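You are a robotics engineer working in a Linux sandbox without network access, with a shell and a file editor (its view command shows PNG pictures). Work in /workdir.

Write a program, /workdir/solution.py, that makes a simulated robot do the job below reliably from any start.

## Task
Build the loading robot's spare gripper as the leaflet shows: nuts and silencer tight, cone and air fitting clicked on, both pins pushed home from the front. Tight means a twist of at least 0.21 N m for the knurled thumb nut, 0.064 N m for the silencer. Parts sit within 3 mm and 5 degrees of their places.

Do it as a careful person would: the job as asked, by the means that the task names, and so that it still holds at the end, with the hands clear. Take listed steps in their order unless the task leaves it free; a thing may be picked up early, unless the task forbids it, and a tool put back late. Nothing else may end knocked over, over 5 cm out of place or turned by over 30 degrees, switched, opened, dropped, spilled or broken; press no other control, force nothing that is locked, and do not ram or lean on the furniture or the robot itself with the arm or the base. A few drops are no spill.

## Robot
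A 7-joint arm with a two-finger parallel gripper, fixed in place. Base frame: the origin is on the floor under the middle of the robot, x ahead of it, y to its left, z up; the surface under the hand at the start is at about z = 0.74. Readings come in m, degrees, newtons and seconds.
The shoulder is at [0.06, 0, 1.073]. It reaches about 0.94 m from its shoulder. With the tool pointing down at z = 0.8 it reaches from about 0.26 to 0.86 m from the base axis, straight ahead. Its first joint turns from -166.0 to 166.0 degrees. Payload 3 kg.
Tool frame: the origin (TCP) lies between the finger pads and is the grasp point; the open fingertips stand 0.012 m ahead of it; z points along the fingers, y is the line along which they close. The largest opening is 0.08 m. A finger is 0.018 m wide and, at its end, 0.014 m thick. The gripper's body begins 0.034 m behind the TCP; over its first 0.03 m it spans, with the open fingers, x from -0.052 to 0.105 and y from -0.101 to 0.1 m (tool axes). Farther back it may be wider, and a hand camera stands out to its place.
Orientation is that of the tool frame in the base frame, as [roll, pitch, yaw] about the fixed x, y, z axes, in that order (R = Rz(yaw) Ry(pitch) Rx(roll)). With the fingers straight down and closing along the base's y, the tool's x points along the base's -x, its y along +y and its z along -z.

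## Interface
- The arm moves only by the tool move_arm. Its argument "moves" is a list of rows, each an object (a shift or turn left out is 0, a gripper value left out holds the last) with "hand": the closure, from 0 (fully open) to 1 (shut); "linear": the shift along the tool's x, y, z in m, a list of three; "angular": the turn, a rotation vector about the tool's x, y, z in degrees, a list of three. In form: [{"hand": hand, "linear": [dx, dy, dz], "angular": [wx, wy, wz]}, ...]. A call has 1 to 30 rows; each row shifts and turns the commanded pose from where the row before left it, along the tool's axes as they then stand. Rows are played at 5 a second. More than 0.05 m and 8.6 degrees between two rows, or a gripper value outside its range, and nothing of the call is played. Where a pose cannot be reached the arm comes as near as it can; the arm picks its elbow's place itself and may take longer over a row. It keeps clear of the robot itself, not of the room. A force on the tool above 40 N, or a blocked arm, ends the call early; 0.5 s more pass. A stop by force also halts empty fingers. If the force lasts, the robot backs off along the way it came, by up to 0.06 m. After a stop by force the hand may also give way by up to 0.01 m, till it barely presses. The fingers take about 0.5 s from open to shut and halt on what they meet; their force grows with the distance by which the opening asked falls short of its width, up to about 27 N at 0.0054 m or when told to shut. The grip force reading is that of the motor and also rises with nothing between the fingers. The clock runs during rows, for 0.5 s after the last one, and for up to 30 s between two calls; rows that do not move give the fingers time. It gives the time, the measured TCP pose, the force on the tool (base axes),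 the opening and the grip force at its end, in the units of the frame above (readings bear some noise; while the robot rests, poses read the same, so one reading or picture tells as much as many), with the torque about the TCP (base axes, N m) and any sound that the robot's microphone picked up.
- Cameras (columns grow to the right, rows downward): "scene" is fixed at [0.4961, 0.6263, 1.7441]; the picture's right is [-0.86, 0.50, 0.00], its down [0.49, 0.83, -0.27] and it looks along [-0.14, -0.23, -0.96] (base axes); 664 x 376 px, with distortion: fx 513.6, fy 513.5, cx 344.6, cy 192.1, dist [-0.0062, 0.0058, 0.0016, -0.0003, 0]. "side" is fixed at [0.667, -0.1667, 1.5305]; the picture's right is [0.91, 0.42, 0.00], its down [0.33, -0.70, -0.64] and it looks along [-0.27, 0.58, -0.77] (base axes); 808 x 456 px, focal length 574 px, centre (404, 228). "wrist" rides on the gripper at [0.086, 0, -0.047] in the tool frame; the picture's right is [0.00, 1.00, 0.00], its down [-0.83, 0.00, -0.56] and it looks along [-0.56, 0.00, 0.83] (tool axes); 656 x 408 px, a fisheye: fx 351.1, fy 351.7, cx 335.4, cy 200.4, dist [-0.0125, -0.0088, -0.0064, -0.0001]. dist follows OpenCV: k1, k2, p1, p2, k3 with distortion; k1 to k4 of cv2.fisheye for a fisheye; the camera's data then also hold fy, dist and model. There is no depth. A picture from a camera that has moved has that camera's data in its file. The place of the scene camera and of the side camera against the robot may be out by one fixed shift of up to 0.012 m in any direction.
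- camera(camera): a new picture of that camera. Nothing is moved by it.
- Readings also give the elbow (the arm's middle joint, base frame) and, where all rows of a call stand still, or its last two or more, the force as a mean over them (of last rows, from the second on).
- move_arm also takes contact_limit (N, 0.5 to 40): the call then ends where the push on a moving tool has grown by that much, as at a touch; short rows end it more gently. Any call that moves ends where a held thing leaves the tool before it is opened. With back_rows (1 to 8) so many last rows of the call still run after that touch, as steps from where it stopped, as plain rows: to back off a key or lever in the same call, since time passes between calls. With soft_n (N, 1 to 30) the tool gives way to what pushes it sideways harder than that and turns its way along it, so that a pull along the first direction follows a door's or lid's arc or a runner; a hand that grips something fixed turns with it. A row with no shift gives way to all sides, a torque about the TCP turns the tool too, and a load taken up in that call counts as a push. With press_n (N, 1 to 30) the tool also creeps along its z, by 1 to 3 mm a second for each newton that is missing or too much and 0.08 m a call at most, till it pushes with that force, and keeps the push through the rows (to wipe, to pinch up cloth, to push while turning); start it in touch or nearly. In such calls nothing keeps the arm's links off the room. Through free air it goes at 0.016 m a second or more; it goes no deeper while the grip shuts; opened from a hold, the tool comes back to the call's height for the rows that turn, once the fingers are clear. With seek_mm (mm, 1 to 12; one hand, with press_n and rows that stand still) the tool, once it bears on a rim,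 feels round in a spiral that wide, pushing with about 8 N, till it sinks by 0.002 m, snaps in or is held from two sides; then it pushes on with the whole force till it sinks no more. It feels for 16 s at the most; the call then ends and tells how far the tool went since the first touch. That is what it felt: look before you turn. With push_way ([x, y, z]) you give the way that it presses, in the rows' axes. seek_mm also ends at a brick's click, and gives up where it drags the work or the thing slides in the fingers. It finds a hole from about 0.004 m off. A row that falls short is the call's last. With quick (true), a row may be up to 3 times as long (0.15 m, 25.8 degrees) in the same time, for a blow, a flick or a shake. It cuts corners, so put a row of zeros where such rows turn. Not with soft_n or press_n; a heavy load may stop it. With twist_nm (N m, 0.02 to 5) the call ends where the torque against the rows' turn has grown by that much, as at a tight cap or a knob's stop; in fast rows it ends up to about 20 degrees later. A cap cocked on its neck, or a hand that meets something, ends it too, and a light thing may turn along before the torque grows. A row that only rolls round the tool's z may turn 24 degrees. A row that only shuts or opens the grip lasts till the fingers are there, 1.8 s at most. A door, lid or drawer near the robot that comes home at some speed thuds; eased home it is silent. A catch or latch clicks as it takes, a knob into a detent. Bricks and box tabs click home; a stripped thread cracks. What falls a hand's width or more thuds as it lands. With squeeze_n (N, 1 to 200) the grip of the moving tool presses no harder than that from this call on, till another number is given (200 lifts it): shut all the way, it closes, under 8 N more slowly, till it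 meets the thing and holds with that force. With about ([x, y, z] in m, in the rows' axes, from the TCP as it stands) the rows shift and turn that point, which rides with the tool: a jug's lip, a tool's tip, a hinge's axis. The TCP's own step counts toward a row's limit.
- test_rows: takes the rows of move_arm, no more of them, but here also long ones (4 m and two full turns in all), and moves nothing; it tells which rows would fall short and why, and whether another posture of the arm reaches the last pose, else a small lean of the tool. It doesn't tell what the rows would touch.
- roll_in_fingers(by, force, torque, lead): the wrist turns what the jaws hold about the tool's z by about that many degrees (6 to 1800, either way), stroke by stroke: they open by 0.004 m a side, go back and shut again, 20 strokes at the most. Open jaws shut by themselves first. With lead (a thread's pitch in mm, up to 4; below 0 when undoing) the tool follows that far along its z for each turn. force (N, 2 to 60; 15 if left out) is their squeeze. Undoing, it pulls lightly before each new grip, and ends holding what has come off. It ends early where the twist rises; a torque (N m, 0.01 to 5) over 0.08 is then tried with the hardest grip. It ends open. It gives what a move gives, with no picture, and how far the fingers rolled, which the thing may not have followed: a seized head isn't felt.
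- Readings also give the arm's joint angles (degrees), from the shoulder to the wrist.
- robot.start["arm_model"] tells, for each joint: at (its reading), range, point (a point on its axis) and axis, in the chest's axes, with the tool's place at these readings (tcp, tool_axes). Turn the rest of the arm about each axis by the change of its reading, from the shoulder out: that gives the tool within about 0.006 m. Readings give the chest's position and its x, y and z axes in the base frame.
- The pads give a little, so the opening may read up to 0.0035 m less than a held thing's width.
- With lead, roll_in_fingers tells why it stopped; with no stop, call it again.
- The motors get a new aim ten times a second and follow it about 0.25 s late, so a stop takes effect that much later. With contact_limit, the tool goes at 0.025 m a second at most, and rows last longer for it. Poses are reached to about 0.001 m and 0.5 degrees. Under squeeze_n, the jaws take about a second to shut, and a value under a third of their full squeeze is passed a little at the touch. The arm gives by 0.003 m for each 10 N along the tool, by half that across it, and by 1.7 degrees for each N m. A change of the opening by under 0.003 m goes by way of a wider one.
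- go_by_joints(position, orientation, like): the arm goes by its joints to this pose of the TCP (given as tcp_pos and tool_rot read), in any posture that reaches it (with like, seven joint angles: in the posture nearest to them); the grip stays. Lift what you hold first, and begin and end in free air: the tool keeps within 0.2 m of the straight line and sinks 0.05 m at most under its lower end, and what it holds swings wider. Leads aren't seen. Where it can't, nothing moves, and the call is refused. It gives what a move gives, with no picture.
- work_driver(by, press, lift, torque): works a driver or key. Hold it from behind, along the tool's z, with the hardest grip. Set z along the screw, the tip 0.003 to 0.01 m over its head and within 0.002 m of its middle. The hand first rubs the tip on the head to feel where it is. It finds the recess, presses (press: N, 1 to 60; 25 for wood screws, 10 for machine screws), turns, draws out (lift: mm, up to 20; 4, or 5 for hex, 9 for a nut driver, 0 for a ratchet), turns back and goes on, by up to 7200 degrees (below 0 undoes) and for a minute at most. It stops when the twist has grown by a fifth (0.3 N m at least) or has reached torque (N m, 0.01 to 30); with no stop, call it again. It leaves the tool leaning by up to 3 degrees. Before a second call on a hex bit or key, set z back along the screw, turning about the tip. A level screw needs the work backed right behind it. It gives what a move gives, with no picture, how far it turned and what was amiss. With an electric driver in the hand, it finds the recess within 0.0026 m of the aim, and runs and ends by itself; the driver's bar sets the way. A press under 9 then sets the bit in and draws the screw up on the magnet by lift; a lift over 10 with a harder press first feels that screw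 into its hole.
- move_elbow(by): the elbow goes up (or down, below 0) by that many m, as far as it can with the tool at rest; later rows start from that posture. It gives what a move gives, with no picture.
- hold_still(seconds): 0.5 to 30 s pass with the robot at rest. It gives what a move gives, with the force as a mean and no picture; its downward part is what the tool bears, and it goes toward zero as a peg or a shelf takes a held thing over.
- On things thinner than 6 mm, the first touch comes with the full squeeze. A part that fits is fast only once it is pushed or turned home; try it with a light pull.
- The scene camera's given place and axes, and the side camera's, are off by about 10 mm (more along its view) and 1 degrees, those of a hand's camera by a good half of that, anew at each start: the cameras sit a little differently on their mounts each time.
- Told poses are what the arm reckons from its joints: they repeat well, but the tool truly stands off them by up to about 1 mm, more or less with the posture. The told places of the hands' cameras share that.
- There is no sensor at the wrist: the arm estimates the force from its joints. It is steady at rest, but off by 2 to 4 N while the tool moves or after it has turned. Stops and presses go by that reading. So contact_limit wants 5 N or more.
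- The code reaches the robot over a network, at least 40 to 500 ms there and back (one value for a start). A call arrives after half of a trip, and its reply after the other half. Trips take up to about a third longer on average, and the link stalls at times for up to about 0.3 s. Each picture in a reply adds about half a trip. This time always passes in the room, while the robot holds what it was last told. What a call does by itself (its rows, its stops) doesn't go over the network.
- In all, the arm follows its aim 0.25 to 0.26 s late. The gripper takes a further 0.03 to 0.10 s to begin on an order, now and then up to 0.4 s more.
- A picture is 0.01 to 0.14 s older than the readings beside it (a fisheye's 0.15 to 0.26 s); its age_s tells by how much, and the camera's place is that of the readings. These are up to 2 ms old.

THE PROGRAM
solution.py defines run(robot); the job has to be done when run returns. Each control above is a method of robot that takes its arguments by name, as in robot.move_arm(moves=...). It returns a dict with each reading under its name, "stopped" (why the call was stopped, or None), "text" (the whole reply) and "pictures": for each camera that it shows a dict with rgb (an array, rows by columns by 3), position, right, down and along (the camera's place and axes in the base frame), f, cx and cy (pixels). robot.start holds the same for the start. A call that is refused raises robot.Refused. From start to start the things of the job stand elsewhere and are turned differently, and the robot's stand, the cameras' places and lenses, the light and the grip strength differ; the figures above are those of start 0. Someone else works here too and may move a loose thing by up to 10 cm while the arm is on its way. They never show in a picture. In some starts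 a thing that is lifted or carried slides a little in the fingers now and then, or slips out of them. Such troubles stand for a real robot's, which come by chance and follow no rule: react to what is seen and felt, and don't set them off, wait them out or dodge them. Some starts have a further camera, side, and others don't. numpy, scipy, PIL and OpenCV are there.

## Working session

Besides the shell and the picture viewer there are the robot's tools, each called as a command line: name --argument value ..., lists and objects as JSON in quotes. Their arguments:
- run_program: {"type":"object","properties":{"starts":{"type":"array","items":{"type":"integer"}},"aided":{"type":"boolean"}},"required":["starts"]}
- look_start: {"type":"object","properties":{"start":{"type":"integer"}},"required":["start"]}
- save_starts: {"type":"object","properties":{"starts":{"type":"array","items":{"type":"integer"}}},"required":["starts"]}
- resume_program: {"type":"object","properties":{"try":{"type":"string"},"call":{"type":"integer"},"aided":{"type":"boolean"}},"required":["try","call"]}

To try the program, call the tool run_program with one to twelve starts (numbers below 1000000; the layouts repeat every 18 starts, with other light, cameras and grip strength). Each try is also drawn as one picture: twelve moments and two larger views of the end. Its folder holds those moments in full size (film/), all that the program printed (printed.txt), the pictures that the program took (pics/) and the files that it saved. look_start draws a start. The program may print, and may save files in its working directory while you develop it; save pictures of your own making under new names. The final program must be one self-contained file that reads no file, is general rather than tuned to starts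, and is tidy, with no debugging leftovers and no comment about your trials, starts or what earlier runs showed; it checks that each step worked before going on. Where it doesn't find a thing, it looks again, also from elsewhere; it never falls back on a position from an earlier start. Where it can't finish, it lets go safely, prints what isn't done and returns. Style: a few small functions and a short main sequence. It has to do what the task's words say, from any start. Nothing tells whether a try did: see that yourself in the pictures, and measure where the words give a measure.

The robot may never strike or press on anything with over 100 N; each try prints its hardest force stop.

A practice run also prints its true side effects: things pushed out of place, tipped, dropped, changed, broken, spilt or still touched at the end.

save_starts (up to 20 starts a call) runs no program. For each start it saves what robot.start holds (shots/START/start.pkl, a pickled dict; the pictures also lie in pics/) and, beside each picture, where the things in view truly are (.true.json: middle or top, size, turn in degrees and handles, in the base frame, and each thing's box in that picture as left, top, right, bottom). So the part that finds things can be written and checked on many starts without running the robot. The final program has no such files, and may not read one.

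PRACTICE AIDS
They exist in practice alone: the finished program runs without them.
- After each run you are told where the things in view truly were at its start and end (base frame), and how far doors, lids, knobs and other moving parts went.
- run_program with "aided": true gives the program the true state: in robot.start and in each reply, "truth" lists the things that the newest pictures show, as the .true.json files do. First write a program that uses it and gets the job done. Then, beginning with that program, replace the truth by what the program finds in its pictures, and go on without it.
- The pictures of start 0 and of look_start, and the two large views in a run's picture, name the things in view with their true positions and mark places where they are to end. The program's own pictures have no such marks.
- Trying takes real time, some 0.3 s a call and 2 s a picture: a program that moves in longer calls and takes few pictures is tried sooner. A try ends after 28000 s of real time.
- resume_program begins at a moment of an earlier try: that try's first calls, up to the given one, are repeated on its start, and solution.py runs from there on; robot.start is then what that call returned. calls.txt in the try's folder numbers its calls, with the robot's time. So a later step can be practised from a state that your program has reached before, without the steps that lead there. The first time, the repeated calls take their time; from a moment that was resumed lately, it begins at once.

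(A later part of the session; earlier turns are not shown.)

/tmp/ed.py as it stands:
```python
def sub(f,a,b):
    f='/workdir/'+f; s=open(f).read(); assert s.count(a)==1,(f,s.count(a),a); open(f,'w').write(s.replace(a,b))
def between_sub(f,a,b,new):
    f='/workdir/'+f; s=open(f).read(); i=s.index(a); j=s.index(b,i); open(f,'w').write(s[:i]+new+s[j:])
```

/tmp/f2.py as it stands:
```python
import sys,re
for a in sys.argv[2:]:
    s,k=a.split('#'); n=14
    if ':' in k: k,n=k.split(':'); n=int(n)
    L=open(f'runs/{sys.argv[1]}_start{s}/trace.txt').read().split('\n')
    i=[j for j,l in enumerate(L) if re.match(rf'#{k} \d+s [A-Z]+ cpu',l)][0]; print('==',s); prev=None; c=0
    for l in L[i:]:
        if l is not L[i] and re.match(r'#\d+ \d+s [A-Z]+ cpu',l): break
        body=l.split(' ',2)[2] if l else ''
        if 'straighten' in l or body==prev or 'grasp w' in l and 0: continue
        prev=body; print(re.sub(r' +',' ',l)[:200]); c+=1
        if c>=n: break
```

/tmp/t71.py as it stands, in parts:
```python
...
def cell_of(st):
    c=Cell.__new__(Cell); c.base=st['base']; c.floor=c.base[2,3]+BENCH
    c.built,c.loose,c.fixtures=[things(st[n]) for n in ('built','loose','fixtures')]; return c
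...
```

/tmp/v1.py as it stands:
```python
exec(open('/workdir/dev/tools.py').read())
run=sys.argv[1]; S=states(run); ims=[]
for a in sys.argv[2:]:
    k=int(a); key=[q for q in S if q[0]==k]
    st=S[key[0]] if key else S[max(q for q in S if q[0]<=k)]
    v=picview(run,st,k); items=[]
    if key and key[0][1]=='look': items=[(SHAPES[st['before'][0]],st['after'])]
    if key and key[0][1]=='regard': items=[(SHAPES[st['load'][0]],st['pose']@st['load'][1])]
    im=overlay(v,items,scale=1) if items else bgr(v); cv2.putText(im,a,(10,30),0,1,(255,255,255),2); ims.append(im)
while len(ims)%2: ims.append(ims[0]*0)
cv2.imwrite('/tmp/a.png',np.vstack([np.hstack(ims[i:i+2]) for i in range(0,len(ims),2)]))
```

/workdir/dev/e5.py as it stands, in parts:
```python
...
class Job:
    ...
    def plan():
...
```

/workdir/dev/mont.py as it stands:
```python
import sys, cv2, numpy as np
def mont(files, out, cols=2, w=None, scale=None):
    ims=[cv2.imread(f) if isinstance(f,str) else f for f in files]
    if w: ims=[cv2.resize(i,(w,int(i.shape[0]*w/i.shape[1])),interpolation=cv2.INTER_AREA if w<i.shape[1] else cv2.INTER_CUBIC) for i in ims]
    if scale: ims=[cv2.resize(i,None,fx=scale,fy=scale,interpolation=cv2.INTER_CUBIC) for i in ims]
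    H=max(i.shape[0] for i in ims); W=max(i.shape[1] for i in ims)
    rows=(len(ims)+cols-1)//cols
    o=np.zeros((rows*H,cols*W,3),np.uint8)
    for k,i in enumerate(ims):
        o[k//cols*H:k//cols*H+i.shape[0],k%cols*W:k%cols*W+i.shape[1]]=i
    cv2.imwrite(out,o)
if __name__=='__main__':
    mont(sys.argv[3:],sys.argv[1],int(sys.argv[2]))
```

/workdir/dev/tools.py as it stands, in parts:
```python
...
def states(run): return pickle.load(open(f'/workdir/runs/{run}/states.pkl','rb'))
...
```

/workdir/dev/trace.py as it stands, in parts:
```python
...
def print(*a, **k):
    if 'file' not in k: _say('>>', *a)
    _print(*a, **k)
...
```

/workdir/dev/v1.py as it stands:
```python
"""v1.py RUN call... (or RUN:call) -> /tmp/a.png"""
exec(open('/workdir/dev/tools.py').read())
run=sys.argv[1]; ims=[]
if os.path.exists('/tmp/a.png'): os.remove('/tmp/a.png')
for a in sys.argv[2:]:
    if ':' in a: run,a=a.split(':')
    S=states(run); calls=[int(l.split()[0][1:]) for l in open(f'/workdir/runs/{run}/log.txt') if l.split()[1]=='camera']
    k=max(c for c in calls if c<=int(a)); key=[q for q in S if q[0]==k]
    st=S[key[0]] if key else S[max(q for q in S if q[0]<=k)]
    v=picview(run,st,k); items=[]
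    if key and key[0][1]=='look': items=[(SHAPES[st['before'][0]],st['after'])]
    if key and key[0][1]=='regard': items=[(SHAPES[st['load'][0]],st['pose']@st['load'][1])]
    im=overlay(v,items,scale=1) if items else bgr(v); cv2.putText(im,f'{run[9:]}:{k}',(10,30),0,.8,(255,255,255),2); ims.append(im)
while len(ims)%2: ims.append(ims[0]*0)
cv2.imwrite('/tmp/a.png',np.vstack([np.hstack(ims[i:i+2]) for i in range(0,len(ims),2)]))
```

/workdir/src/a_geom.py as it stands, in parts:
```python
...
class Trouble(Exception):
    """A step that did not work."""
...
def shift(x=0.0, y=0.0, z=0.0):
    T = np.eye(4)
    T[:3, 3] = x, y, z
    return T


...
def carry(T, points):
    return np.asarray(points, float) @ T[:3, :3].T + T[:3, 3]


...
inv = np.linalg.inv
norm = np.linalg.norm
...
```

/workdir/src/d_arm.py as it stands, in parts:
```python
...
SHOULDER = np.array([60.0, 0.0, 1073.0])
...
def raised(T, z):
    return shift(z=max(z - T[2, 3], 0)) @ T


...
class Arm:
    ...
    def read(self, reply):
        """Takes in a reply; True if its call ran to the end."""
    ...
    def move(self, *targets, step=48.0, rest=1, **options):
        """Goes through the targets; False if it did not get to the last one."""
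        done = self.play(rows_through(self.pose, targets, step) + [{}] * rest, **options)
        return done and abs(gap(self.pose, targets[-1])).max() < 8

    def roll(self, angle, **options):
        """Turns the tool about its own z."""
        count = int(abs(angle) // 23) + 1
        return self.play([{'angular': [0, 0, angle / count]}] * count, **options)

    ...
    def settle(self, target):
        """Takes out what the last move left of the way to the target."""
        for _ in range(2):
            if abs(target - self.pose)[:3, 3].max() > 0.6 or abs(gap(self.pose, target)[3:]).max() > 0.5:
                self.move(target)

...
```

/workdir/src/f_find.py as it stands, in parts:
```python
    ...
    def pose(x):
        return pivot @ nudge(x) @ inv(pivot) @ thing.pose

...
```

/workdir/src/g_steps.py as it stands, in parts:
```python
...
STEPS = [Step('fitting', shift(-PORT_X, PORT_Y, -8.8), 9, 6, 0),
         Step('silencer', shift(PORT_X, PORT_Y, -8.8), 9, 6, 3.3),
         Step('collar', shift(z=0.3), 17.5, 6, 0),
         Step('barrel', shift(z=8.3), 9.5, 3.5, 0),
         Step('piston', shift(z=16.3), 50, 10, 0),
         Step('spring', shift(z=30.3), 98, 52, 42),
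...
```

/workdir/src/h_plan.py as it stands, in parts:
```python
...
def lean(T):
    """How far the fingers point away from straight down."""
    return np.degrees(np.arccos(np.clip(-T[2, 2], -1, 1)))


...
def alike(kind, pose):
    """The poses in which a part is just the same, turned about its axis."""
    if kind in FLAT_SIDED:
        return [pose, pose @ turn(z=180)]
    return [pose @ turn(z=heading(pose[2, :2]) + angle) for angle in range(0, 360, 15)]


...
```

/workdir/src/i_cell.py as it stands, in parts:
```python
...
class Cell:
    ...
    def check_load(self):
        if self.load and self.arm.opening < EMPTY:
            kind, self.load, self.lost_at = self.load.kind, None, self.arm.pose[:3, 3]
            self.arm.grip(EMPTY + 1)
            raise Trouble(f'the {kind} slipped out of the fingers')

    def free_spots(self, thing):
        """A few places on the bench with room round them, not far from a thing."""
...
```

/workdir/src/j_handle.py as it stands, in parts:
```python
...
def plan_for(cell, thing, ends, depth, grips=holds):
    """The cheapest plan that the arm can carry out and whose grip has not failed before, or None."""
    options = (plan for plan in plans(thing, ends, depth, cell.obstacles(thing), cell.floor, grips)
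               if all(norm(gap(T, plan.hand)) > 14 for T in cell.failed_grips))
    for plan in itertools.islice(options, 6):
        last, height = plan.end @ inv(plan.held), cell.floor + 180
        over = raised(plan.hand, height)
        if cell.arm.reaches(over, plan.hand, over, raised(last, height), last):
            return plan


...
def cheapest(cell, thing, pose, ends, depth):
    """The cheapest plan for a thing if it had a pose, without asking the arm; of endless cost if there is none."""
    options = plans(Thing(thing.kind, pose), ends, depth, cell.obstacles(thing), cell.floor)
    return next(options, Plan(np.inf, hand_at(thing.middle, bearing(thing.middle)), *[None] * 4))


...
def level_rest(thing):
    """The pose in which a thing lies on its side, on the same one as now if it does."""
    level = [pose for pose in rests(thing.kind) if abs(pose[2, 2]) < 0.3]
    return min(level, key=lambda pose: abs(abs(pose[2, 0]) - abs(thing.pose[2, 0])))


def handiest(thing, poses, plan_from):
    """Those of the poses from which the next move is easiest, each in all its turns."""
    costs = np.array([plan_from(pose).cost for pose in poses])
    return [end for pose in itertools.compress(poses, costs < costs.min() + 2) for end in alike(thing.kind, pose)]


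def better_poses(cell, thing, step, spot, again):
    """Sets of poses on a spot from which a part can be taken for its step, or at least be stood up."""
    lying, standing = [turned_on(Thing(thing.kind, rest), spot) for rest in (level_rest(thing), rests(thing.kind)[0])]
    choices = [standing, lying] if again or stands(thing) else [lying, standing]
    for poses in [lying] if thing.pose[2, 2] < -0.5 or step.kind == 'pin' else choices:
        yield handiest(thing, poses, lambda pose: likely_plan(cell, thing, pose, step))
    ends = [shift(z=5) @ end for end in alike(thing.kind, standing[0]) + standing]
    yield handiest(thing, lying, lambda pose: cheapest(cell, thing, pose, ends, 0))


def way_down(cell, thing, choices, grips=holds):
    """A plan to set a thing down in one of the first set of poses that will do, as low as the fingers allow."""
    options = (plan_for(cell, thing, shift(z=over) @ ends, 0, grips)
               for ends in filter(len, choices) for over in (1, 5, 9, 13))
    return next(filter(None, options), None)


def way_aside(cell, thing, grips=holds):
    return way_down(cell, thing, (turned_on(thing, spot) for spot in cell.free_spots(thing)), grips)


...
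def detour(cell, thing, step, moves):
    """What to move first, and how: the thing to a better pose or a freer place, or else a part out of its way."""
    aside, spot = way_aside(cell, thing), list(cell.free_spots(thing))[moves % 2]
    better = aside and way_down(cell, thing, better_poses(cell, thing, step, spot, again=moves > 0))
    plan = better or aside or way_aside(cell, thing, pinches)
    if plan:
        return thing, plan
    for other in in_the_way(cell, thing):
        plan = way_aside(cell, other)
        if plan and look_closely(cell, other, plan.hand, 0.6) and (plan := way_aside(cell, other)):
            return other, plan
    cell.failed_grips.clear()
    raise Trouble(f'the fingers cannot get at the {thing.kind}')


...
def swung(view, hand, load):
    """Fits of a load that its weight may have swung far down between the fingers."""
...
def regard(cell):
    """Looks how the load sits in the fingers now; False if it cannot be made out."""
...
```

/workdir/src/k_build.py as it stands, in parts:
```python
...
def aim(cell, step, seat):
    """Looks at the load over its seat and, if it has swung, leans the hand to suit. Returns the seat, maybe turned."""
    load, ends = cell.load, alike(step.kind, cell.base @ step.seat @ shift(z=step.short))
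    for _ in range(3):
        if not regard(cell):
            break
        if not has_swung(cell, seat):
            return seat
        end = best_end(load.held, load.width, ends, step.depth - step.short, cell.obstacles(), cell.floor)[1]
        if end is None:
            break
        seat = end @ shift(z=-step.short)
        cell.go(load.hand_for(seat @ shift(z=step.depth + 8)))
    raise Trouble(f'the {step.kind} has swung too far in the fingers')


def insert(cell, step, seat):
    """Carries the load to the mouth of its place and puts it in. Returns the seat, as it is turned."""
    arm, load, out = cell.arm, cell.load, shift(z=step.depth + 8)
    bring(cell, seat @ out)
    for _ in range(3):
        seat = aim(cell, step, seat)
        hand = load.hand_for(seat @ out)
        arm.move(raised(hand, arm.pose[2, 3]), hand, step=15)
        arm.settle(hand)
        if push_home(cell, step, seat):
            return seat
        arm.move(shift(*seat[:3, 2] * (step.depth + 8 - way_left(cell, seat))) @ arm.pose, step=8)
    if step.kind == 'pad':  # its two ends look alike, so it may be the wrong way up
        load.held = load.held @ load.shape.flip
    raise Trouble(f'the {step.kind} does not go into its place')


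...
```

```bash
cd /workdir; python3 /tmp/f2.py 019 '230#1151:90' | tail -62 | grep -v "inspect\|FORGET" | cut -c1-190;  grep -n "pin" runs/019_start233/printed.txt | head; sed -n '/^#1183 /,/^#1307 /p' runs/019_start233/trace.txt | cut -c1-160 | grep -v inspect | tail -22
```

```text
#1252 2696s push True [56.1, -2.9] at [ -27.1 -103.1 -2.9] F [ 0. 0.3 -0.2] J [-6, -53, -72, 164, -58, 31, -159]
#1254 2700s fasten True left -19.7 F [-1. -0.1 -1. ]
#1254 2700s set down at [-189.9 -6.3 -23.8]
#1257 2708s regard True 27 [ 0. -0.1 0. 0.2 0. -0.3] 0.7 0.72 err [ 0.2 0.5 -1.6] tilt 178
#1273 2743s stock 3 ['pin[-210, 26, -25]z0.0 0.77 err [ 1. 0.4 -0.6] tilt 177'] missing {} []
#1275 2760s look True [0.56, 0.54] moved [ 0.4 -0.1 0.1 -0.3 -0.6 0. ] err [ 0.9 0.5 -0.7] tilt 177
#1276 2760s plan holds pin[-210, 26, -25]z0.0 0.77 c14.9 lean 25/28 roll -24/145 w15 at [-4.4 -8.3 71. ]
#1284 2784s grasp w 14.7 off [-0.2 -0.7 -0.5 -0.3 -0.5 0.3] F [ 0.1 -1.1 0.9] g 29.4
#1286 2792s ! ["out of reach, approached as far as the arm can: row 22 (row 22: the arm would meet the robot's body; short by 0.014 m and 8.0 degrees)"]
#1287 2797s >> Trying again: the arm did not get to where it was sent.
#1287 2797s set down at [-189. -5.7 -23.2]
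#1290 2800s regard True 27 [-0.6 0.1 1.6 -0. 0.5 -0. ] 0.74 0.75 err [ 0.2 -0.4 -0.7] tilt 172
#1306 2836s stock 3 ['pin[-210, 24, -25]z-0.0 0.74 err [ 1.1 0.1 -0.6] tilt 164'] missing {} []
#1308 2854s look True [0.53, 0.77] moved [-1.4 0.7 0.2 0.5 1. 0. ] err [ 0.3 -0.3 -0.6] tilt 164
#1309 2854s plan holds pin[-211, 24, -24]z-0.0 0.74 c13.9 lean 20/24 roll -23/145 w15 at [-4.3 -8. 66. ]
#1315 2872s grasp w 14.7 off [ 0.6 0.3 -0.2 0. -0.2 -0.1] F [ 0.2 -0.5 -0.1] g 28.9
#1318 2880s regard True 27 [ 0.3 -0.2 -0.9 0.1 -1.1 -0.2] 0.65 0.65 err [0.3 0.3 2.7] tilt 150
#1319 2884s ! ["out of reach, approached as far as the arm can: row 9 (row 9: the arm would meet the robot's body; short by 0.012 m and 0.0 degrees)"]
#1320 2885s ! ["out of reach, approached as far as the arm can: row 1 (row 1: the arm would meet the robot's body; short by 0.026 m and 0.0 degrees)"]
#1323 2907s ! ['the tool went since the first touch: [-0.0006, -0.0027, -0.0018]']
#1326 2923s ! ['the tool went since the first touch: [0.0, -0.0097, -0.0006]', 'stopped in row 7: it sank and bears again, or is held from two sides; the commanded pose is now the measured o
#1327 2925s push True [56.0, 41.0, 39.5, 38.9, -11.7] at [-16. -19.7 -11.7] F [-0.6 1. 1. ] J [12, -29, -90, 162, -42, 11, -174]
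#1329 2929s fasten True left -12.6 F [-2.9 3.7 2.8]
#1329 2929s set down at [-188.3 -95.2 -24.2]
#1332 2937s regard True 27 [-2.3 0.2 2.1 -0.1 9. 0.1] 0.72 0.72 err [ 0.5 0.2 -0.7] tilt 164
#1348 2971s stock 3 ['pin[-210, -63, -25]z0.0 0.76 err [ 0.8 -0.4 -0.6] tilt 165'] missing {} []
#1350 2979s look True [0.61, 0.84] moved [-1.5 0.8 -0.1 0.8 1.4 0. ] err [ 0.3 -0.9 -0.7] tilt 165
#1351 2979s plan holds pin[-210, -64, -25]z0.0 0.76 c14.9 lean 25/28 roll -27/145 w15 at [-4.5 -8.3 71. ]
#1358 2996s grasp w 14.7 off [ 0.3 -0.1 -0.1 -0. -0.1 0.1] F [ 1.7 -1.2 -1. ] g 28.8
#1360 3005s ! ['out of reach, approached as far as the arm can: row 20 (row 20: joint 4, 7 at its end (1 is at the shoulder); short by 0.011 m and 7.0 degrees)']
#1361 3010s >> Trying again: the arm did not get to where it was sent.
#1361 3010s set down at [-188.6 -5.4 -23.5]
#1364 3014s regard True 27 [ 1.2 0. -0.4 -0. 1.6 -0. ] 0.69 0.77 err [ 0.8 -0.9 1.2] tilt 166
#1380 3050s stock 3 ['pin[-211, 25, -25]z0.0 0.77 err [-0.7 -0.8 -0.6] tilt 165'] missing {} []
#1382 3058s look True [0.74, 0.57] moved [ 0.8 -0.5 -0.2 -0.5 -0.5 0. ] err [-0.2 -0.7 -0.7] tilt 165
#1383 3058s plan holds pin[-211, 26, -25]z0.0 0.77 c14.9 lean 25/28 roll -25/145 w15 at [-4.5 -8.3 71. ]
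#1389 3073s grasp w 14.7 off [ 0.3 0.5 0.2 -0.3 -0.1 0.2] F [-1.4 -0.6 0.1] g 29.2
#1391 3076s >> Trying again: the pin slipped out of the fingers.
#1403 3101s stock 3 ['pin[-211, 26, -25]z0.0 0.76 err [ 0.8 0.5 -0.6] tilt 165'] missing {} []
#1405 3108s look True [0.79, 0.79] moved [-1.1 0.6 0.3 0.5 1.1 0. ] err [ 0.2 0.4 -0.7] tilt 165
#1406 3108s plan holds pin[-211, 26, -25]z0.0 0.76 c14.9 lean 25/28 roll -24/145 w15 at [-4.4 -8.3 71. ]
#1412 3124s grasp w 14.4 off [-0.3 -0.5 -0.5 0. -0.1 0.2] F [-0.3 0.5 -0.1] g 28.8
#1415 3131s regard True 27 [-0.2 0.1 1.1 -0.2 -0.1 0.2] 0.66 0.66 err [-0.6 -0.2 -1.1] tilt 154
#1416 3134s ! ["out of reach, approached as far as the arm can: row 4 (row 4: the arm would meet the robot's body; short by 0.011 m and 0.0 degrees)"]
#1417 3135s ! ["out of reach, approached as far as the arm can: row 1 (row 1: the arm would meet the robot's body; short by 0.034 m and 0.0 degrees)"]
#1420 3145s push True [56.3, -2.5] at [-26.5 -97.5 -2.5] F [-0. -0.1 -0.2] J [-6, -52, -72, 164, -57, 30, -160]
#1422 3149s fasten True left -22.7 F [ 0. -1.3 0.5]
#1422 3149s set down at [-189. -5.7 -23.8]
9:Trying again: the pin is not to be found.
#1224 2926s   plan holds jaw[83, -39, 43] 0.64 c31.4 lean 0/0 roll -21/46 w32 at [ 0.  0. 77.]
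#1231 2940s   grasp w 32.4 off [ 0.3 -0.6  0.2  0.   0.3  0. ] F [-0.7  1.6  0. ] g 39.9
#1233 2946s     ! ['heard: thud']
#1234 2947s     ! ['heard: thud, thud']
#1234 2947s   DROP row 14 of 15 [ 32.  -0. 242.]
#1235 2949s >> Trying again: the jaw slipped out of the fingers.
#1245 2967s   stock 3 [] missing {'jaw': 1} [('jaw', [339, -129, 10], 0), ('jaw', [-52, 97, 10], 0)]
#1263 3008s   stock 12 ['jaw[267, -39, -27]z-0.0 0.79 '] missing {} []
#1265 3025s   look True [0.84, 0.84] moved [ 0.1 -0.1  0.3  0.  -0.4 -0. ] 
#1266 3025s   plan holds jaw[267, -39, -27]z-0.0 0.79 c24.9 lean 32/60 roll -6/47 w32 at [-12.7   0.   59.7]
#1274 3041s   grasp w 31.7 off [-0.2  0.   0.2  0.1  0.1  0.1] F [ 2.4 -0.6  0. ] g 39.7
#1277 3047s   regard True 21 [ 0.1 -0.  -0.1  0.1 -0.3 -0.1] 0.57 0.57 
#1279 3054s   push True [29.5, -0.1] at [ 0.1  0.4 -0.1] F [ 0.2  0.1 -0.2] J [11, 24, 16, 120, 52, 73, -141]
#1281 3058s   fasten True  left -0.1 F [-1.4 -0.7  3.6]
#1285 3066s PIN cpu 541
#1287 3076s   straighten [15, -7, 28, 144, 27, 27, -49] > [20, -12, 1, 131, 0, 61, -24]
#1289 3080s   look True [0.88, 0.88] moved [ 0.4 -0.6  0.8  0.7 -1.8  0.1] 
#1290 3080s   plan holds pin[189, -125, -15]z0.0 0.86 c13.5 lean 3/32 roll -20/-50 w15 at [-3.4 -6.4 66.2]
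#1296 3093s   grasp w 14.4 off [-0.5 -0.5 -0.5 -0.1  0.1  0. ] F [ 0.4 -1.2 -1.9] g 39.5
#1299 3099s   regard True 27 [ 1.2 -0.  -0.1  0.  -0.6  0.1] 0.74 0.74 
#1301 3109s   push True [55.9, 2.0] at [-0.3 -0.4  2. ] F [-0.4 -2.3 -1.8] J [74, 13, -14, 136, -43, 44, 48]
#1303 3113s   fasten True  left 2.0 F [-0.1 -0.6 -4.3]
```

```bash
cd /workdir; python3 /tmp/f2.py 019 '233#522:70' | grep -v "inspect\|FORGET\|None$\|grasp w" | cut -c1-170; python3 /tmp/f2.py 019 '233#1538:50' | grep -v "inspect\|FORGET\|None$" | cut -c1-170
```

```text
== 233
#522 1003s NUT cpu 72
#524 1006s look True [0.84, 0.84] moved [-0.3 0.1 0. -0. -0. -0.2] err [-0.6 0.5 0.3] tilt 180
#525 1006s plan holds nut[-121, 150, -22]z-1.0 0.89 c6.7 lean 0/0 roll -32/-40 w28.6 at [-0. 0. 6.3]
#525 1006s detour 0 nut[-121, 150, -22]z-1.0 0.89 end z -1.0
#532 1031s set down at [-195. 70. -10.4]
#537 1039s DROP early
#538 1040s >> Trying again: the nut slipped out of the fingers.
#546 1055s stock 3 ['nut[-122, 150, -22]z-1.0 0.90 err [-0.8 0. 0.3] tilt 180'] missing {} []
#548 1059s look True [0.86, 0.85] moved [-0.4 -0.3 -0. -0. -0. -0.2] err [-0.3 0.1 0.3] tilt 180
#549 1059s plan holds nut[-121, 150, -22]z-1.0 0.90 c7.0 lean 0/0 roll -29/-37 w28.6 at [-0. 0. 6.3]
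#549 1059s detour 0 nut[-121, 150, -22]z-1.0 0.90 end z -1.0
#555 1080s set down at [-195. 70. -10.4]
#558 1085s regard True 27 [-0.3 -0.1 0. -0.1 -0.5 0. ] 0.7 0.7 err [-0.5 0.7 0.3] tilt 180
#568 1106s stock 3 ['nut[-194, 72, -22]z-1.0 0.88 err [-0.7 0.5 0.3] tilt 180'] missing {} []
#570 1110s look True [0.84, 0.83] moved [-0.4 -0.3 -0. -0. -0. 0.2] err [-0.2 0.7 0.3] tilt 180
#571 1110s plan holds nut[-194, 72, -22]z-1.0 0.88 c6.7 lean 0/0 roll -38/-38 w28.6 at [-0. 0. 6.3]
#571 1110s detour 1 nut[-194, 72, -22]z-1.0 0.88 end z -1.0
#578 1132s set down at [-195. 70. -10.4]
#581 1136s regard True 27 [-0.5 -0. 0.1 -0. -0.8 -0. ] 0.75 0.76 err [-0.8 0.7 0.2] tilt 180
#591 1153s stock 3 ['nut[-195, 70, -22]z-1.0 0.90 err [-1. 0.3 0.3] tilt 180'] missing {} []
#593 1157s look True [0.84, 0.83] moved [-0.2 -0.4 0. -0. -0. 0.1] err [-0.6 0.2 0.3] tilt 180
#594 1157s plan holds nut[-194, 70, -22]z-1.0 0.90 c6.6 lean 0/0 roll -35/-35 w28.6 at [-0. 0. 6.3]
#594 1157s detour 2 nut[-194, 70, -22]z-1.0 0.90 end z -1.0
#600 1179s set down at [-195. 70. -10.4]
#603 1182s regard True 27 [-0.5 -0. -0. -0. -0.7 -0. ] 0.73 0.74 err [-0.5 1.1 0.4] tilt 180
#613 1200s stock 3 ['nut[-195, 71, -22]z-1.0 0.88 err [-1. 0.3 0.3] tilt 180'] missing {} []
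#615 1204s look True [0.84, 0.84] moved [-0.1 -0.3 -0. -0. -0. -0.2] err [-0.6 0.2 0.3] tilt 180
#616 1204s plan holds nut[-195, 71, -22]z-1.0 0.88 c6.5 lean 0/0 roll -43/-43 w28.6 at [-0. 0. 6.3]
#616 1204s detour 3 nut[-195, 71, -22]z-1.0 0.88 end z -1.0
#622 1226s set down at [-195. 70. -10.4]
#625 1229s regard True 27 [-0.7 -0. 0.2 -0. -0.9 -0. ] 0.67 0.67 err [-0.7 1. -0.5] tilt 180
#635 1246s stock 3 ['nut[-195, 71, -22]z-1.0 0.89 '] missing {} []
#637 1251s look True [0.84, 0.82] moved [ 0. -0.6 -0. -0. -0. 0.7] 
#638 1251s plan holds nut[-195, 70, -22]z-1.0 0.89 c6.5 lean 0/0 roll -43/-43 w28.6 at [-0. 0. 6.3]
#638 1251s detour 4 nut[-195, 70, -22]z-1.0 0.89 end z -1.0
#643 1271s set down at [-195. 70. -10.4]
#646 1275s regard True 27 [-0.8 -0. 0.4 0. -0.8 -0. ] 0.7 0.7 err [-0.3 0.4 -0.1] tilt 180
#656 1292s stock 3 ['nut[-195, 68, -22]z-1.0 0.89 err [-0.9 0.1 0.3] tilt 180'] missing {} []
#658 1297s look True [0.83, 0.84] moved [-0.1 -0.5 -0. -0. -0. 32.8] err [-0.4 -0.2 0.3] tilt 180
#659 1297s plan holds nut[-195, 67, -22]z-1.0 0.89 c6.5 lean 0/0 roll -45/-45 w28.6 at [0. 0. 6.3]
#659 1297s detour 5 nut[-195, 67, -22]z-1.0 0.89 end z -1.0
#665 1331s set down at [-195. 70. -10.4]
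#668 1335s regard True 27 [-0.6 -0.1 0. -0.1 -1.1 -0. ] 0.68 0.68 err [-0.1 1. -0.4] tilt 179
#672 1343s >> Trying again: the nut cannot be turned upright.
#682 1363s stock 3 ['nut[-194, 69, -22]z-1.0 0.87 err [-0.5 0.4 0.3] tilt 180'] missing {} []
#684 1369s look True [0.84, 0.83] moved [ 0. -0.6 0. -0. -0. 0.5] err [-0.2 0. 0.3] tilt 180
#685 1369s plan holds nut[-194, 68, -22]z-1.0 0.87 c6.6 lean 0/0 roll -43/-43 w28.6 at [-0. 0. 6.3]
== 233
#1538 3588s PAD cpu 565
#1540 3594s look True [0.93, 0.93] moved [ 0.1 0.1 0.1 0.3 0.1 -0. ] 
#1541 3594s plan holds pad[127, 104, -23]z0.0 0.97 c17.3 lean 30/60 roll -109/47 w40.8 at [ 8.7 0. 27. ]
#1547 3607s grasp w 40.0 off [-0.1 -0.1 -0.1 -0.1 -0.2 -0.2] F [ 0.8 -0.2 -2. ] g 40.0
#1549 3612s ! ['heard: thud']
#1550 3614s DROP row 9 of 28 [101. 68. 144.]
#1551 3616s >> Trying again: the pad slipped out of the fingers.
#1563 3635s stock 3 ['pad[173, 188, -15] 0.96 '] missing {} []
#1565 3640s look True [0.94, 0.94] moved [ 0.1 -0.2 0. 0. -0. 0.3] 
#1566 3640s plan holds pad[173, 188, -15] 0.96 c2.9 lean 0/0 roll -62/46 w40.8 at [ 0. 0. 27.]
#1572 3652s grasp w 40.3 off [ 0.2 -0.1 0.2 -0.3 -0.1 0.2] F [1.5 2. 0.4] g 39.5
#1575 3658s regard True 21 [ 0.8 -0. -0.5 -0. -0.8 0. ] 0.9 0.9 
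#1578 3680s ! ['the tool went since the first touch: [-0.0017, -0.0012, 0.0004]']
#1581 3701s ! ['the tool went since the first touch: [-0.0008, -0.0022, 0.0004]']
#1584 3721s ! ['the tool went since the first touch: [-0.0026, 0.0, 0.0002]']
#1585 3723s push False [38.2, 30.2, 30.0] at [ 1.6 8. 30. ] F [-0.6 0.8 4.5] J [26, 3, 18, 133, -3, 45, -88]
#1587 3724s regard True 21 [ 0. -0. -0.1 -0. -0. 0. ] 0.86 0.86 
#1592 3749s ! ['the tool went since the first touch: [-0.0021, 0.001, 0.0001]']
#1595 3770s ! ['the tool went since the first touch: [0.0017, -0.0016, 0.0001]']
#1598 3790s ! ['the tool went since the first touch: [-0.0016, 0.0009, 0.0]']
#1599 3792s push False [38.1, 30.2, 30.0, 30.3] at [ 2.9 3.9 30.4] F [1.1 1. 3.6] J [25, 3, 20, 132, -3, 45, -88]
#1601 3794s regard True 21 [ 0. -0. -0. -0. -0. 0.] 0.85 0.85 
#1604 3816s ! ['the tool went since the first touch: [0.0021, -0.0011, 0.0001]']
#1607 3836s ! ['the tool went since the first touch: [-0.0019, 0.0003, 0.0001]']
#1610 3856s ! ['the tool went since the first touch: [0.002, -0.0011, 0.0001]']
#1611 3858s push False [37.9, 30.1, 30.4, 30.2] at [-3.4 1.4 30.2] F [1.3 1.9 5.2] J [24, 4, 20, 131, -4, 45, -89]
#1612 3859s >> Trying again: the pad does not go into its place.
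#1612 3859s set down at [ 374.9 -140.2 2.9]
#1615 3865s regard True 27 [-0.9 -0. -0.1 0. 3.6 -0. ] 0.94 0.94 
#1627 3890s look True [0.95, 0.95] moved [ 1. -0.1 1. -0. -0. 0.2] 
#1628 3890s plan holds pad[375, -139, -15]z-1.0 1.00 c2.7 lean 1/1 roll -32/-32 w40.8 at [ 0. -0. 16.2]
#1629 3890s plan holds pad[375, -139, -15]z-1.0 1.00 c22.6 lean 35/55 roll 58/12 w16.8 at [-0. -0. 9.2]
#1629 3890s detour 0 pad[375, -139, -15]z-1.0 1.00 end z 0.0
#1635 3911s grasp w 16.2 off [ 0.2 -0.2 -0.1 0.2 0.1 -0. ] F [ 1.1 -1. 0.3] g 39.6
#1635 3911s set down at [ 370.6 -123.7 -10.6]
#1638 3917s regard True 27 [ 0.1 0. -0.1 -0. 0.1 0. ] 0.95 0.95 
#1644 3928s look True [0.93, 0.94] moved [ 0.2 -0.9 0.3 0.4 -0.4 -0. ] 
#1645 3928s plan holds pad[375, -140, -12]z-0.0 1.00 c14.7 lean 30/60 roll 13/-44 w16.8 at [-0. 3.7 27. ]
#1651 3941s grasp w 16.6 off [-0.7 0.3 -0.1 -0. 0.3 0.6] F [ 1.2 -0.3 0.6] g 40.0
#1654 3948s regard True 21 [ 4.1 -0. -3.2 0. -7.8 -0. ] 0.72 0.91 
#1657 3970s ! ['the tool went since the first touch: [-0.0019, 0.0009, 0.0001]']
#1660 3990s ! ['the tool went since the first touch: [-0.0013, 0.0004, 0.0]']
#1663 4011s ! ['the tool went since the first touch: [0.0, 0.0022, -0.0004]']
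#1664 4012s push False [38.3, 36.2, 36.8, 36.3, 36.1] at [-5.4 -0.2 36.1] F [1.5 0.5 2.5] J [50, 52, -9, 62, 4, 135, -4]
#1666 4014s regard True 21 [-0.1 0. -0.6 -0. 0.4 0. ] 0.9 0.9 
```

```bash
cd /workdir; cat /tmp/t71.py | head -30; echo ----; cat /tmp/t83.py; python3 dev/v1.py 019_start233 1575 1654 1666 570
```

```text
exec(open('/workdir/dev/tools.py').read())
def cell_of(st):
    c=Cell.__new__(Cell); c.base=st['base']; c.floor=c.base[2,3]+BENCH
    c.built,c.loose,c.fixtures=[things(st[n]) for n in ('built','loose','fixtures')]; return c
if __name__=='__main__':
  for s,k in ((199,1228),(200,362),(202,80),(203,788),(206,194),(206,1362),(207,568),(207,801),(209,717),(204,344),(205,572),(202,888)):
    st=states(f'016_start{s}')[k,'look']; c=cell_of(st)
    t=min((t for t in c.loose if t.kind==st['before'][0]),key=lambda t:norm(t.pose-st['after'])); out=[]
    ends=[moved_to(t,next(c.free_spots(t))+5*Z,y) for y in range(0,360,30)]
    for g in (holds,pinches):
        t0=time.time(); p=next(plans(t,ends,0,c.obstacles(t),c.floor,g),None)
        out.append(f'{time.time()-t0:.0f}s '+(f'c{p.cost:.0f} lean{lean(p.hand):.0f} w{p.width:.0f} ang{np.degrees(np.arccos(abs(p.held[1,2]))):.0f} tip{fingertip_height(p.hand,p.width)-c.floor:.0f}' if p else '-'))
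    print(s,k,t.kind,round(norm((t.middle-SHOULDER)[:2])),out)
----
exec(open('/workdir/dev/tools.py').read())
exec(open('/tmp/t71.py').read().split("if __name__")[0].split('\n',1)[1])
st=states('018_start216')[809,'look']; c=cell_of(st); t=[t for t in c.loose if t.kind=='cone'][0]
print([(o.kind,carry(inv(c.base),o.middle).round().tolist()) for o in c.loose]); print('robot at',carry(inv(c.base),SHOULDER))
O=near(c.obstacles(t),t.pose); why=Counter(); rows=[]
for extra,hands,skew,width in pinches(t):
    T=hands[0]; T=shift(z=max(c.floor+2-fingertip_height(T,width),0))@T
    pts=carry(inv(T),O); out=abs(pts[:,1])-width/2
    bf=FINGER.clearance(np.c_[pts[:,0],out-np.clip(out,0,SLACK/2),pts[:,2]],15)
    bb=[min(s.clearance(pts,25),carry(T,s.corners)[:,2].min()-c.floor) for s in BODY]
    fa=FOREARM.clearance(carry(inv(forearm_at(T)),O[O[:,2]>T[2,3]]),25)
    rows.append((min(min(bb),fa),round(strain(T),1),round(bf),np.round(bb).tolist(),round(fa),round(lean(T)),round(wrap(yaw_of(T)-heading(c.base[:3,0])))))
for r in sorted([r for r in rows if r[1]<1e9],key=lambda r:-r[0])[:12]: print(r)
```

View /tmp/a.png

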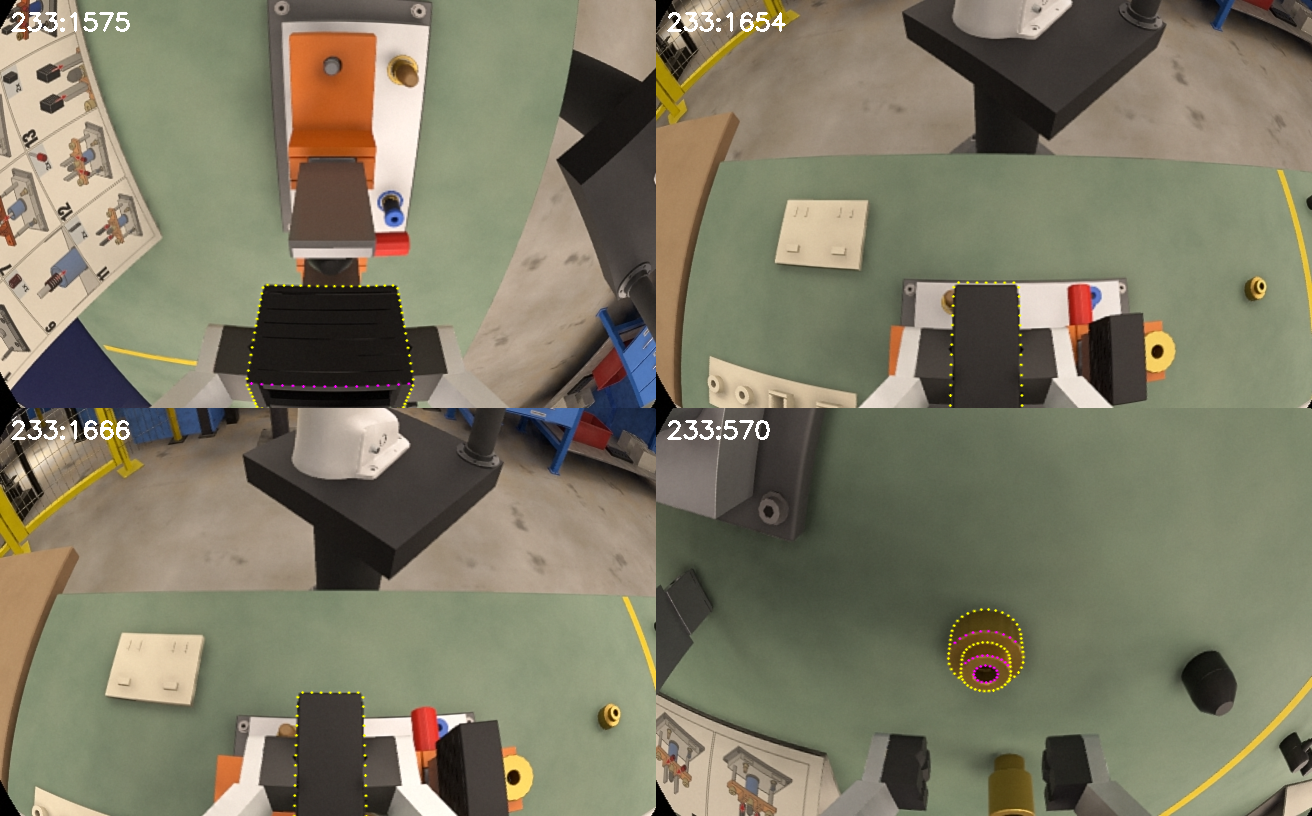

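```bash
cd /workdir; cat dev/tools.py | head -30; cat > /tmp/t90.py <<'E'
exec(open('/workdir/dev/tools.py').read())
exec(open('/tmp/t71.py').read().split("if __name__")[0].split('\n',1)[1])
class A:
    def reaches(s,*a): return True
st=states('019_start233')[570,'look']; c=cell_of(st); c.arm=A(); c.failed_grips=[]
t=min((t for t in c.loose if t.kind==st['before'][0]),key=lambda t:norm(t.pose-st['after']))
print('r',norm((t.middle-SHOULDER)[:2]),[(o.kind,carry(inv(c.base),o.middle).round().tolist()) for o in c.loose])
step=STEPS[8]
for spot in c.free_spots(t):
    print('spot',carry(inv(c.base),spot).round(), round(norm((spot-SHOULDER)[:2])))
    for ends in better_poses(c,t,step,spot,False):
        t0=time.time(); p=way_down(c,t,[ends]); print('  ',len(ends),p and (round(p.cost,1),round(lean(p.hand)),round(lean(p.end@inv(p.held)))),round(time.time()-t0))
print(level_rest(t).round(2))
E
export OMP_NUM_THREADS=1; python3 /tmp/t90.py
```

```text
import glob,pickle,sys,time,json,os
sys.path.insert(0,'/workdir/dev')
for _f in sorted(glob.glob('/workdir/src/[a-z]_*.py')): exec(compile(open(_f).read(),_f,'exec'))
from mont import mont
np.set_printoptions(suppress=True,precision=2,linewidth=170)
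def raw(run,k): return pickle.load(open(f'/workdir/runs/{run}/v{k:03d}.pkl','rb'))
def view(run,k,mount=np.eye(4),mat=np.array([120.,135,115])):
    d=raw(run,k); return View(d['pic'],d['o']['gripper_width']*1000,mount,mat)
def bgr(v): return v.picture['rgb'][...,::-1].astype('uint8').copy()
def overlay(v,items,scale=2,box=None):
    im=cv2.resize(bgr(v),None,fx=scale,fy=scale,interpolation=cv2.INTER_CUBIC); U=[]
    for s,T in items:
        idx,u,n=v.outline(s,inv(v.pose)@T); o=v.edges_of(s,inv(v.pose)@T)[1]; U.append(u)
        for p,oo in zip(u,o): cv2.circle(im,tuple(int(a) for a in (p+.5)*scale*16-8),12,(0,255,255) if oo else (255,0,255),-1,cv2.LINE_AA,4)
    if box:
        c=(U[0].min(0)+U[0].max(0))/2*scale; c=np.clip(c,box//2,np.array(im.shape[1::-1])-box//2).astype(int)
        im=im[c[1]-box//2:c[1]+box//2,c[0]-box//2:c[0]+box//2]
    return im
RUNS={s:f'011_start{s}' for s in (2,4,5,6,8,9,10,11,13,14,15,16)}
RUNS.update({s:f'005_start{s}' for s in (0,3,7,12)}); RUNS.update({1:'006_start1',17:'006_start17'})
RUNS=dict(sorted(RUNS.items()))
def cal(s): return pickle.load(open(f'/workdir/runs/{RUNS[s]}/cal2.pkl','rb'))
def survey(s):
    base,mount,n=cal(s); V=[view(RUNS[s],k,mount) for k in range(n-14,n)]; mat=mat_colour(V,base); return base,mount,[View(v.picture,v.opening,mount,mat) for v in V]
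KIND = {'seal collar': 'collar', 'cylinder barrel': 'barrel', 'piston': 'piston', 'return spring': 'spring', 'gripper head': 'head', 'rod bush': 'bush',
        'gripper jaw': 'jaw', 'lock pin': 'pin', 'jaw pad': 'pad', 'drive cone': 'cone', 'knurled thumb nut': 'nut', 'air fitting': 'fitting'}
def truth(s):
    L={}
    for f in glob.glob(f'/workdir/shots/{s}/pics/*.true.json'):
        for t in json.load(open(f))['things']: L[(t['name'],tuple(t['centre']))]=t
r 632.8370676631472 [('cone', [-305.0, 55.0, -18.0]), ('bush', [-239.0, 156.0, -13.0]), ('pad', [256.0, 146.0, -15.0]), ('pad', [-33.0, -197.0, -15.0]), ('pin', [189.0, -124.0, -16.0]), ('jaw', [-53.0, 96.0, 10.0]), ('jaw', [338.0, -128.0, 10.0]), ('pin', [249.0, -124.0, -16.0]), ('nut', [-194.0, 72.0, -22.0])]
spot [-195.   70.  -32.] 631
   48 None 2
   72 None 2
spot [-210.  -20.  -32.] 554
   120 None 2
   96 None 2
spot [-300.  -50.  -32.] 572
   192 (np.float64(32.8), 35, 55) 1
   168 (np.float64(32.8), 35, 55) 2
spot [-195. -110.  -32.] 467
   96 None 2
   120 None 2
[[ 0.99 -0.1   0.1   0.  ]
 [-0.1   0.01  1.    0.  ]
 [-0.1  -1.    0.   14.03]
 [ 0.    0.    0.    1.  ]]
```

```bash
cd /workdir; cat > /tmp/e.py <<'E'
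exec(open('/tmp/ed.py').read())
sub('src/k_build.py','''    """Looks at the load over its seat and, if it has swung, leans the hand to suit. Returns the seat, maybe turned."""
    load, ends = cell.load, alike(step.kind, cell.base @ step.seat @ shift(z=step.short))
    for _ in range(3):
        if not regard(cell):
            break
''','''    """Looks at the load over its seat, from higher up if it is hidden, and leans the hand to suit if it has swung.

    Returns the seat, maybe turned.
    """
    load, ends = cell.load, alike(step.kind, cell.base @ step.seat @ shift(z=step.short))
    for _ in range(4):
        if not regard(cell):
            cell.arm.move(shift(z=30) @ cell.arm.pose, step=15)
            cell.check_load()
            continue
''')
sub('src/k_build.py',"has swung too far in the fingers","does not sit right in the fingers")
sub('src/k_build.py','''        arm.move(raised(hand, arm.pose[2, 3]), hand, step=15)
        arm.settle(hand)
''','''        if not arm.move(raised(hand, arm.pose[2, 3]), hand, step=15):
            cell.check_load()
            raise Trouble(f'the {step.kind} does not get to the mouth of its place')
        arm.settle(hand)
''')
sub('src/j_handle.py','''        last, height = plan.end @ inv(plan.held), cell.floor + 180
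        over = raised(plan.hand, height)
        if cell.arm.reaches(over, plan.hand, over, raised(last, height), last):
''','''        mouth, last = [plan.end @ shift(z=by) @ inv(plan.held) for by in (depth + 10, 0)]
        over = raised(plan.hand, cell.floor + 180)
        if cell.arm.reaches(over, plan.hand, over, raised(mouth, cell.floor + 180), mouth, last):
''')
sub('src/j_handle.py','''    aside, spot = way_aside(cell, thing), list(cell.free_spots(thing))[moves % 2]
    better = aside and way_down(cell, thing, better_poses(cell, thing, step, spot, again=moves > 0))
''','''    aside, spots = way_aside(cell, thing), np.roll(list(cell.free_spots(thing)), -moves, 0)
    choices = (poses for spot in spots for poses in better_poses(cell, thing, step, spot, again=moves > 0))
    better = aside and way_down(cell, thing, choices)
''')
sub('src/j_handle.py','''    yield handiest(thing, lying, lambda pose: cheapest(cell, thing, pose, ends, 0))
''','''    yield handiest(thing, lying, lambda pose: cheapest(cell, thing, pose, ends, 0))
    if thing.pose[2, 2] < -0.5:
        yield [end for pose in lying for end in alike(thing.kind, pose)]
''')
E
python3 /tmp/e.py; export OMP_NUM_THREADS=1; python3 /tmp/t90.py; awk 'length>120{print FILENAME": "FNR": "length}' src/*.py
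```

```text
r 632.8370676631472 [('cone', [-305.0, 55.0, -18.0]), ('bush', [-239.0, 156.0, -13.0]), ('pad', [256.0, 146.0, -15.0]), ('pad', [-33.0, -197.0, -15.0]), ('pin', [189.0, -124.0, -16.0]), ('jaw', [-53.0, 96.0, 10.0]), ('jaw', [338.0, -128.0, 10.0]), ('pin', [249.0, -124.0, -16.0]), ('nut', [-194.0, 72.0, -22.0])]
spot [-195.   70.  -32.] 631
   48 None 2
   72 None 2
   288 (np.float64(33.1), 35, 55) 2
spot [-210.  -20.  -32.] 554
   120 None 2
   96 None 2
   288 (np.float64(32.7), 35, 55) 2
spot [-300.  -50.  -32.] 572
   192 (np.float64(32.8), 35, 55) 1
   168 (np.float64(32.8), 35, 55) 2
   288 (np.float64(32.8), 35, 55) 2
spot [-195. -110.  -32.] 467
   96 None 2
   120 None 2
   288 (np.float64(32.7), 35, 55) 2
[[ 0.99 -0.1   0.1   0.  ]
 [-0.1   0.01  1.    0.  ]
 [-0.1  -1.    0.   14.03]
 [ 0.    0.    0.    1.  ]]
src/f_find.py: 231: 121
```

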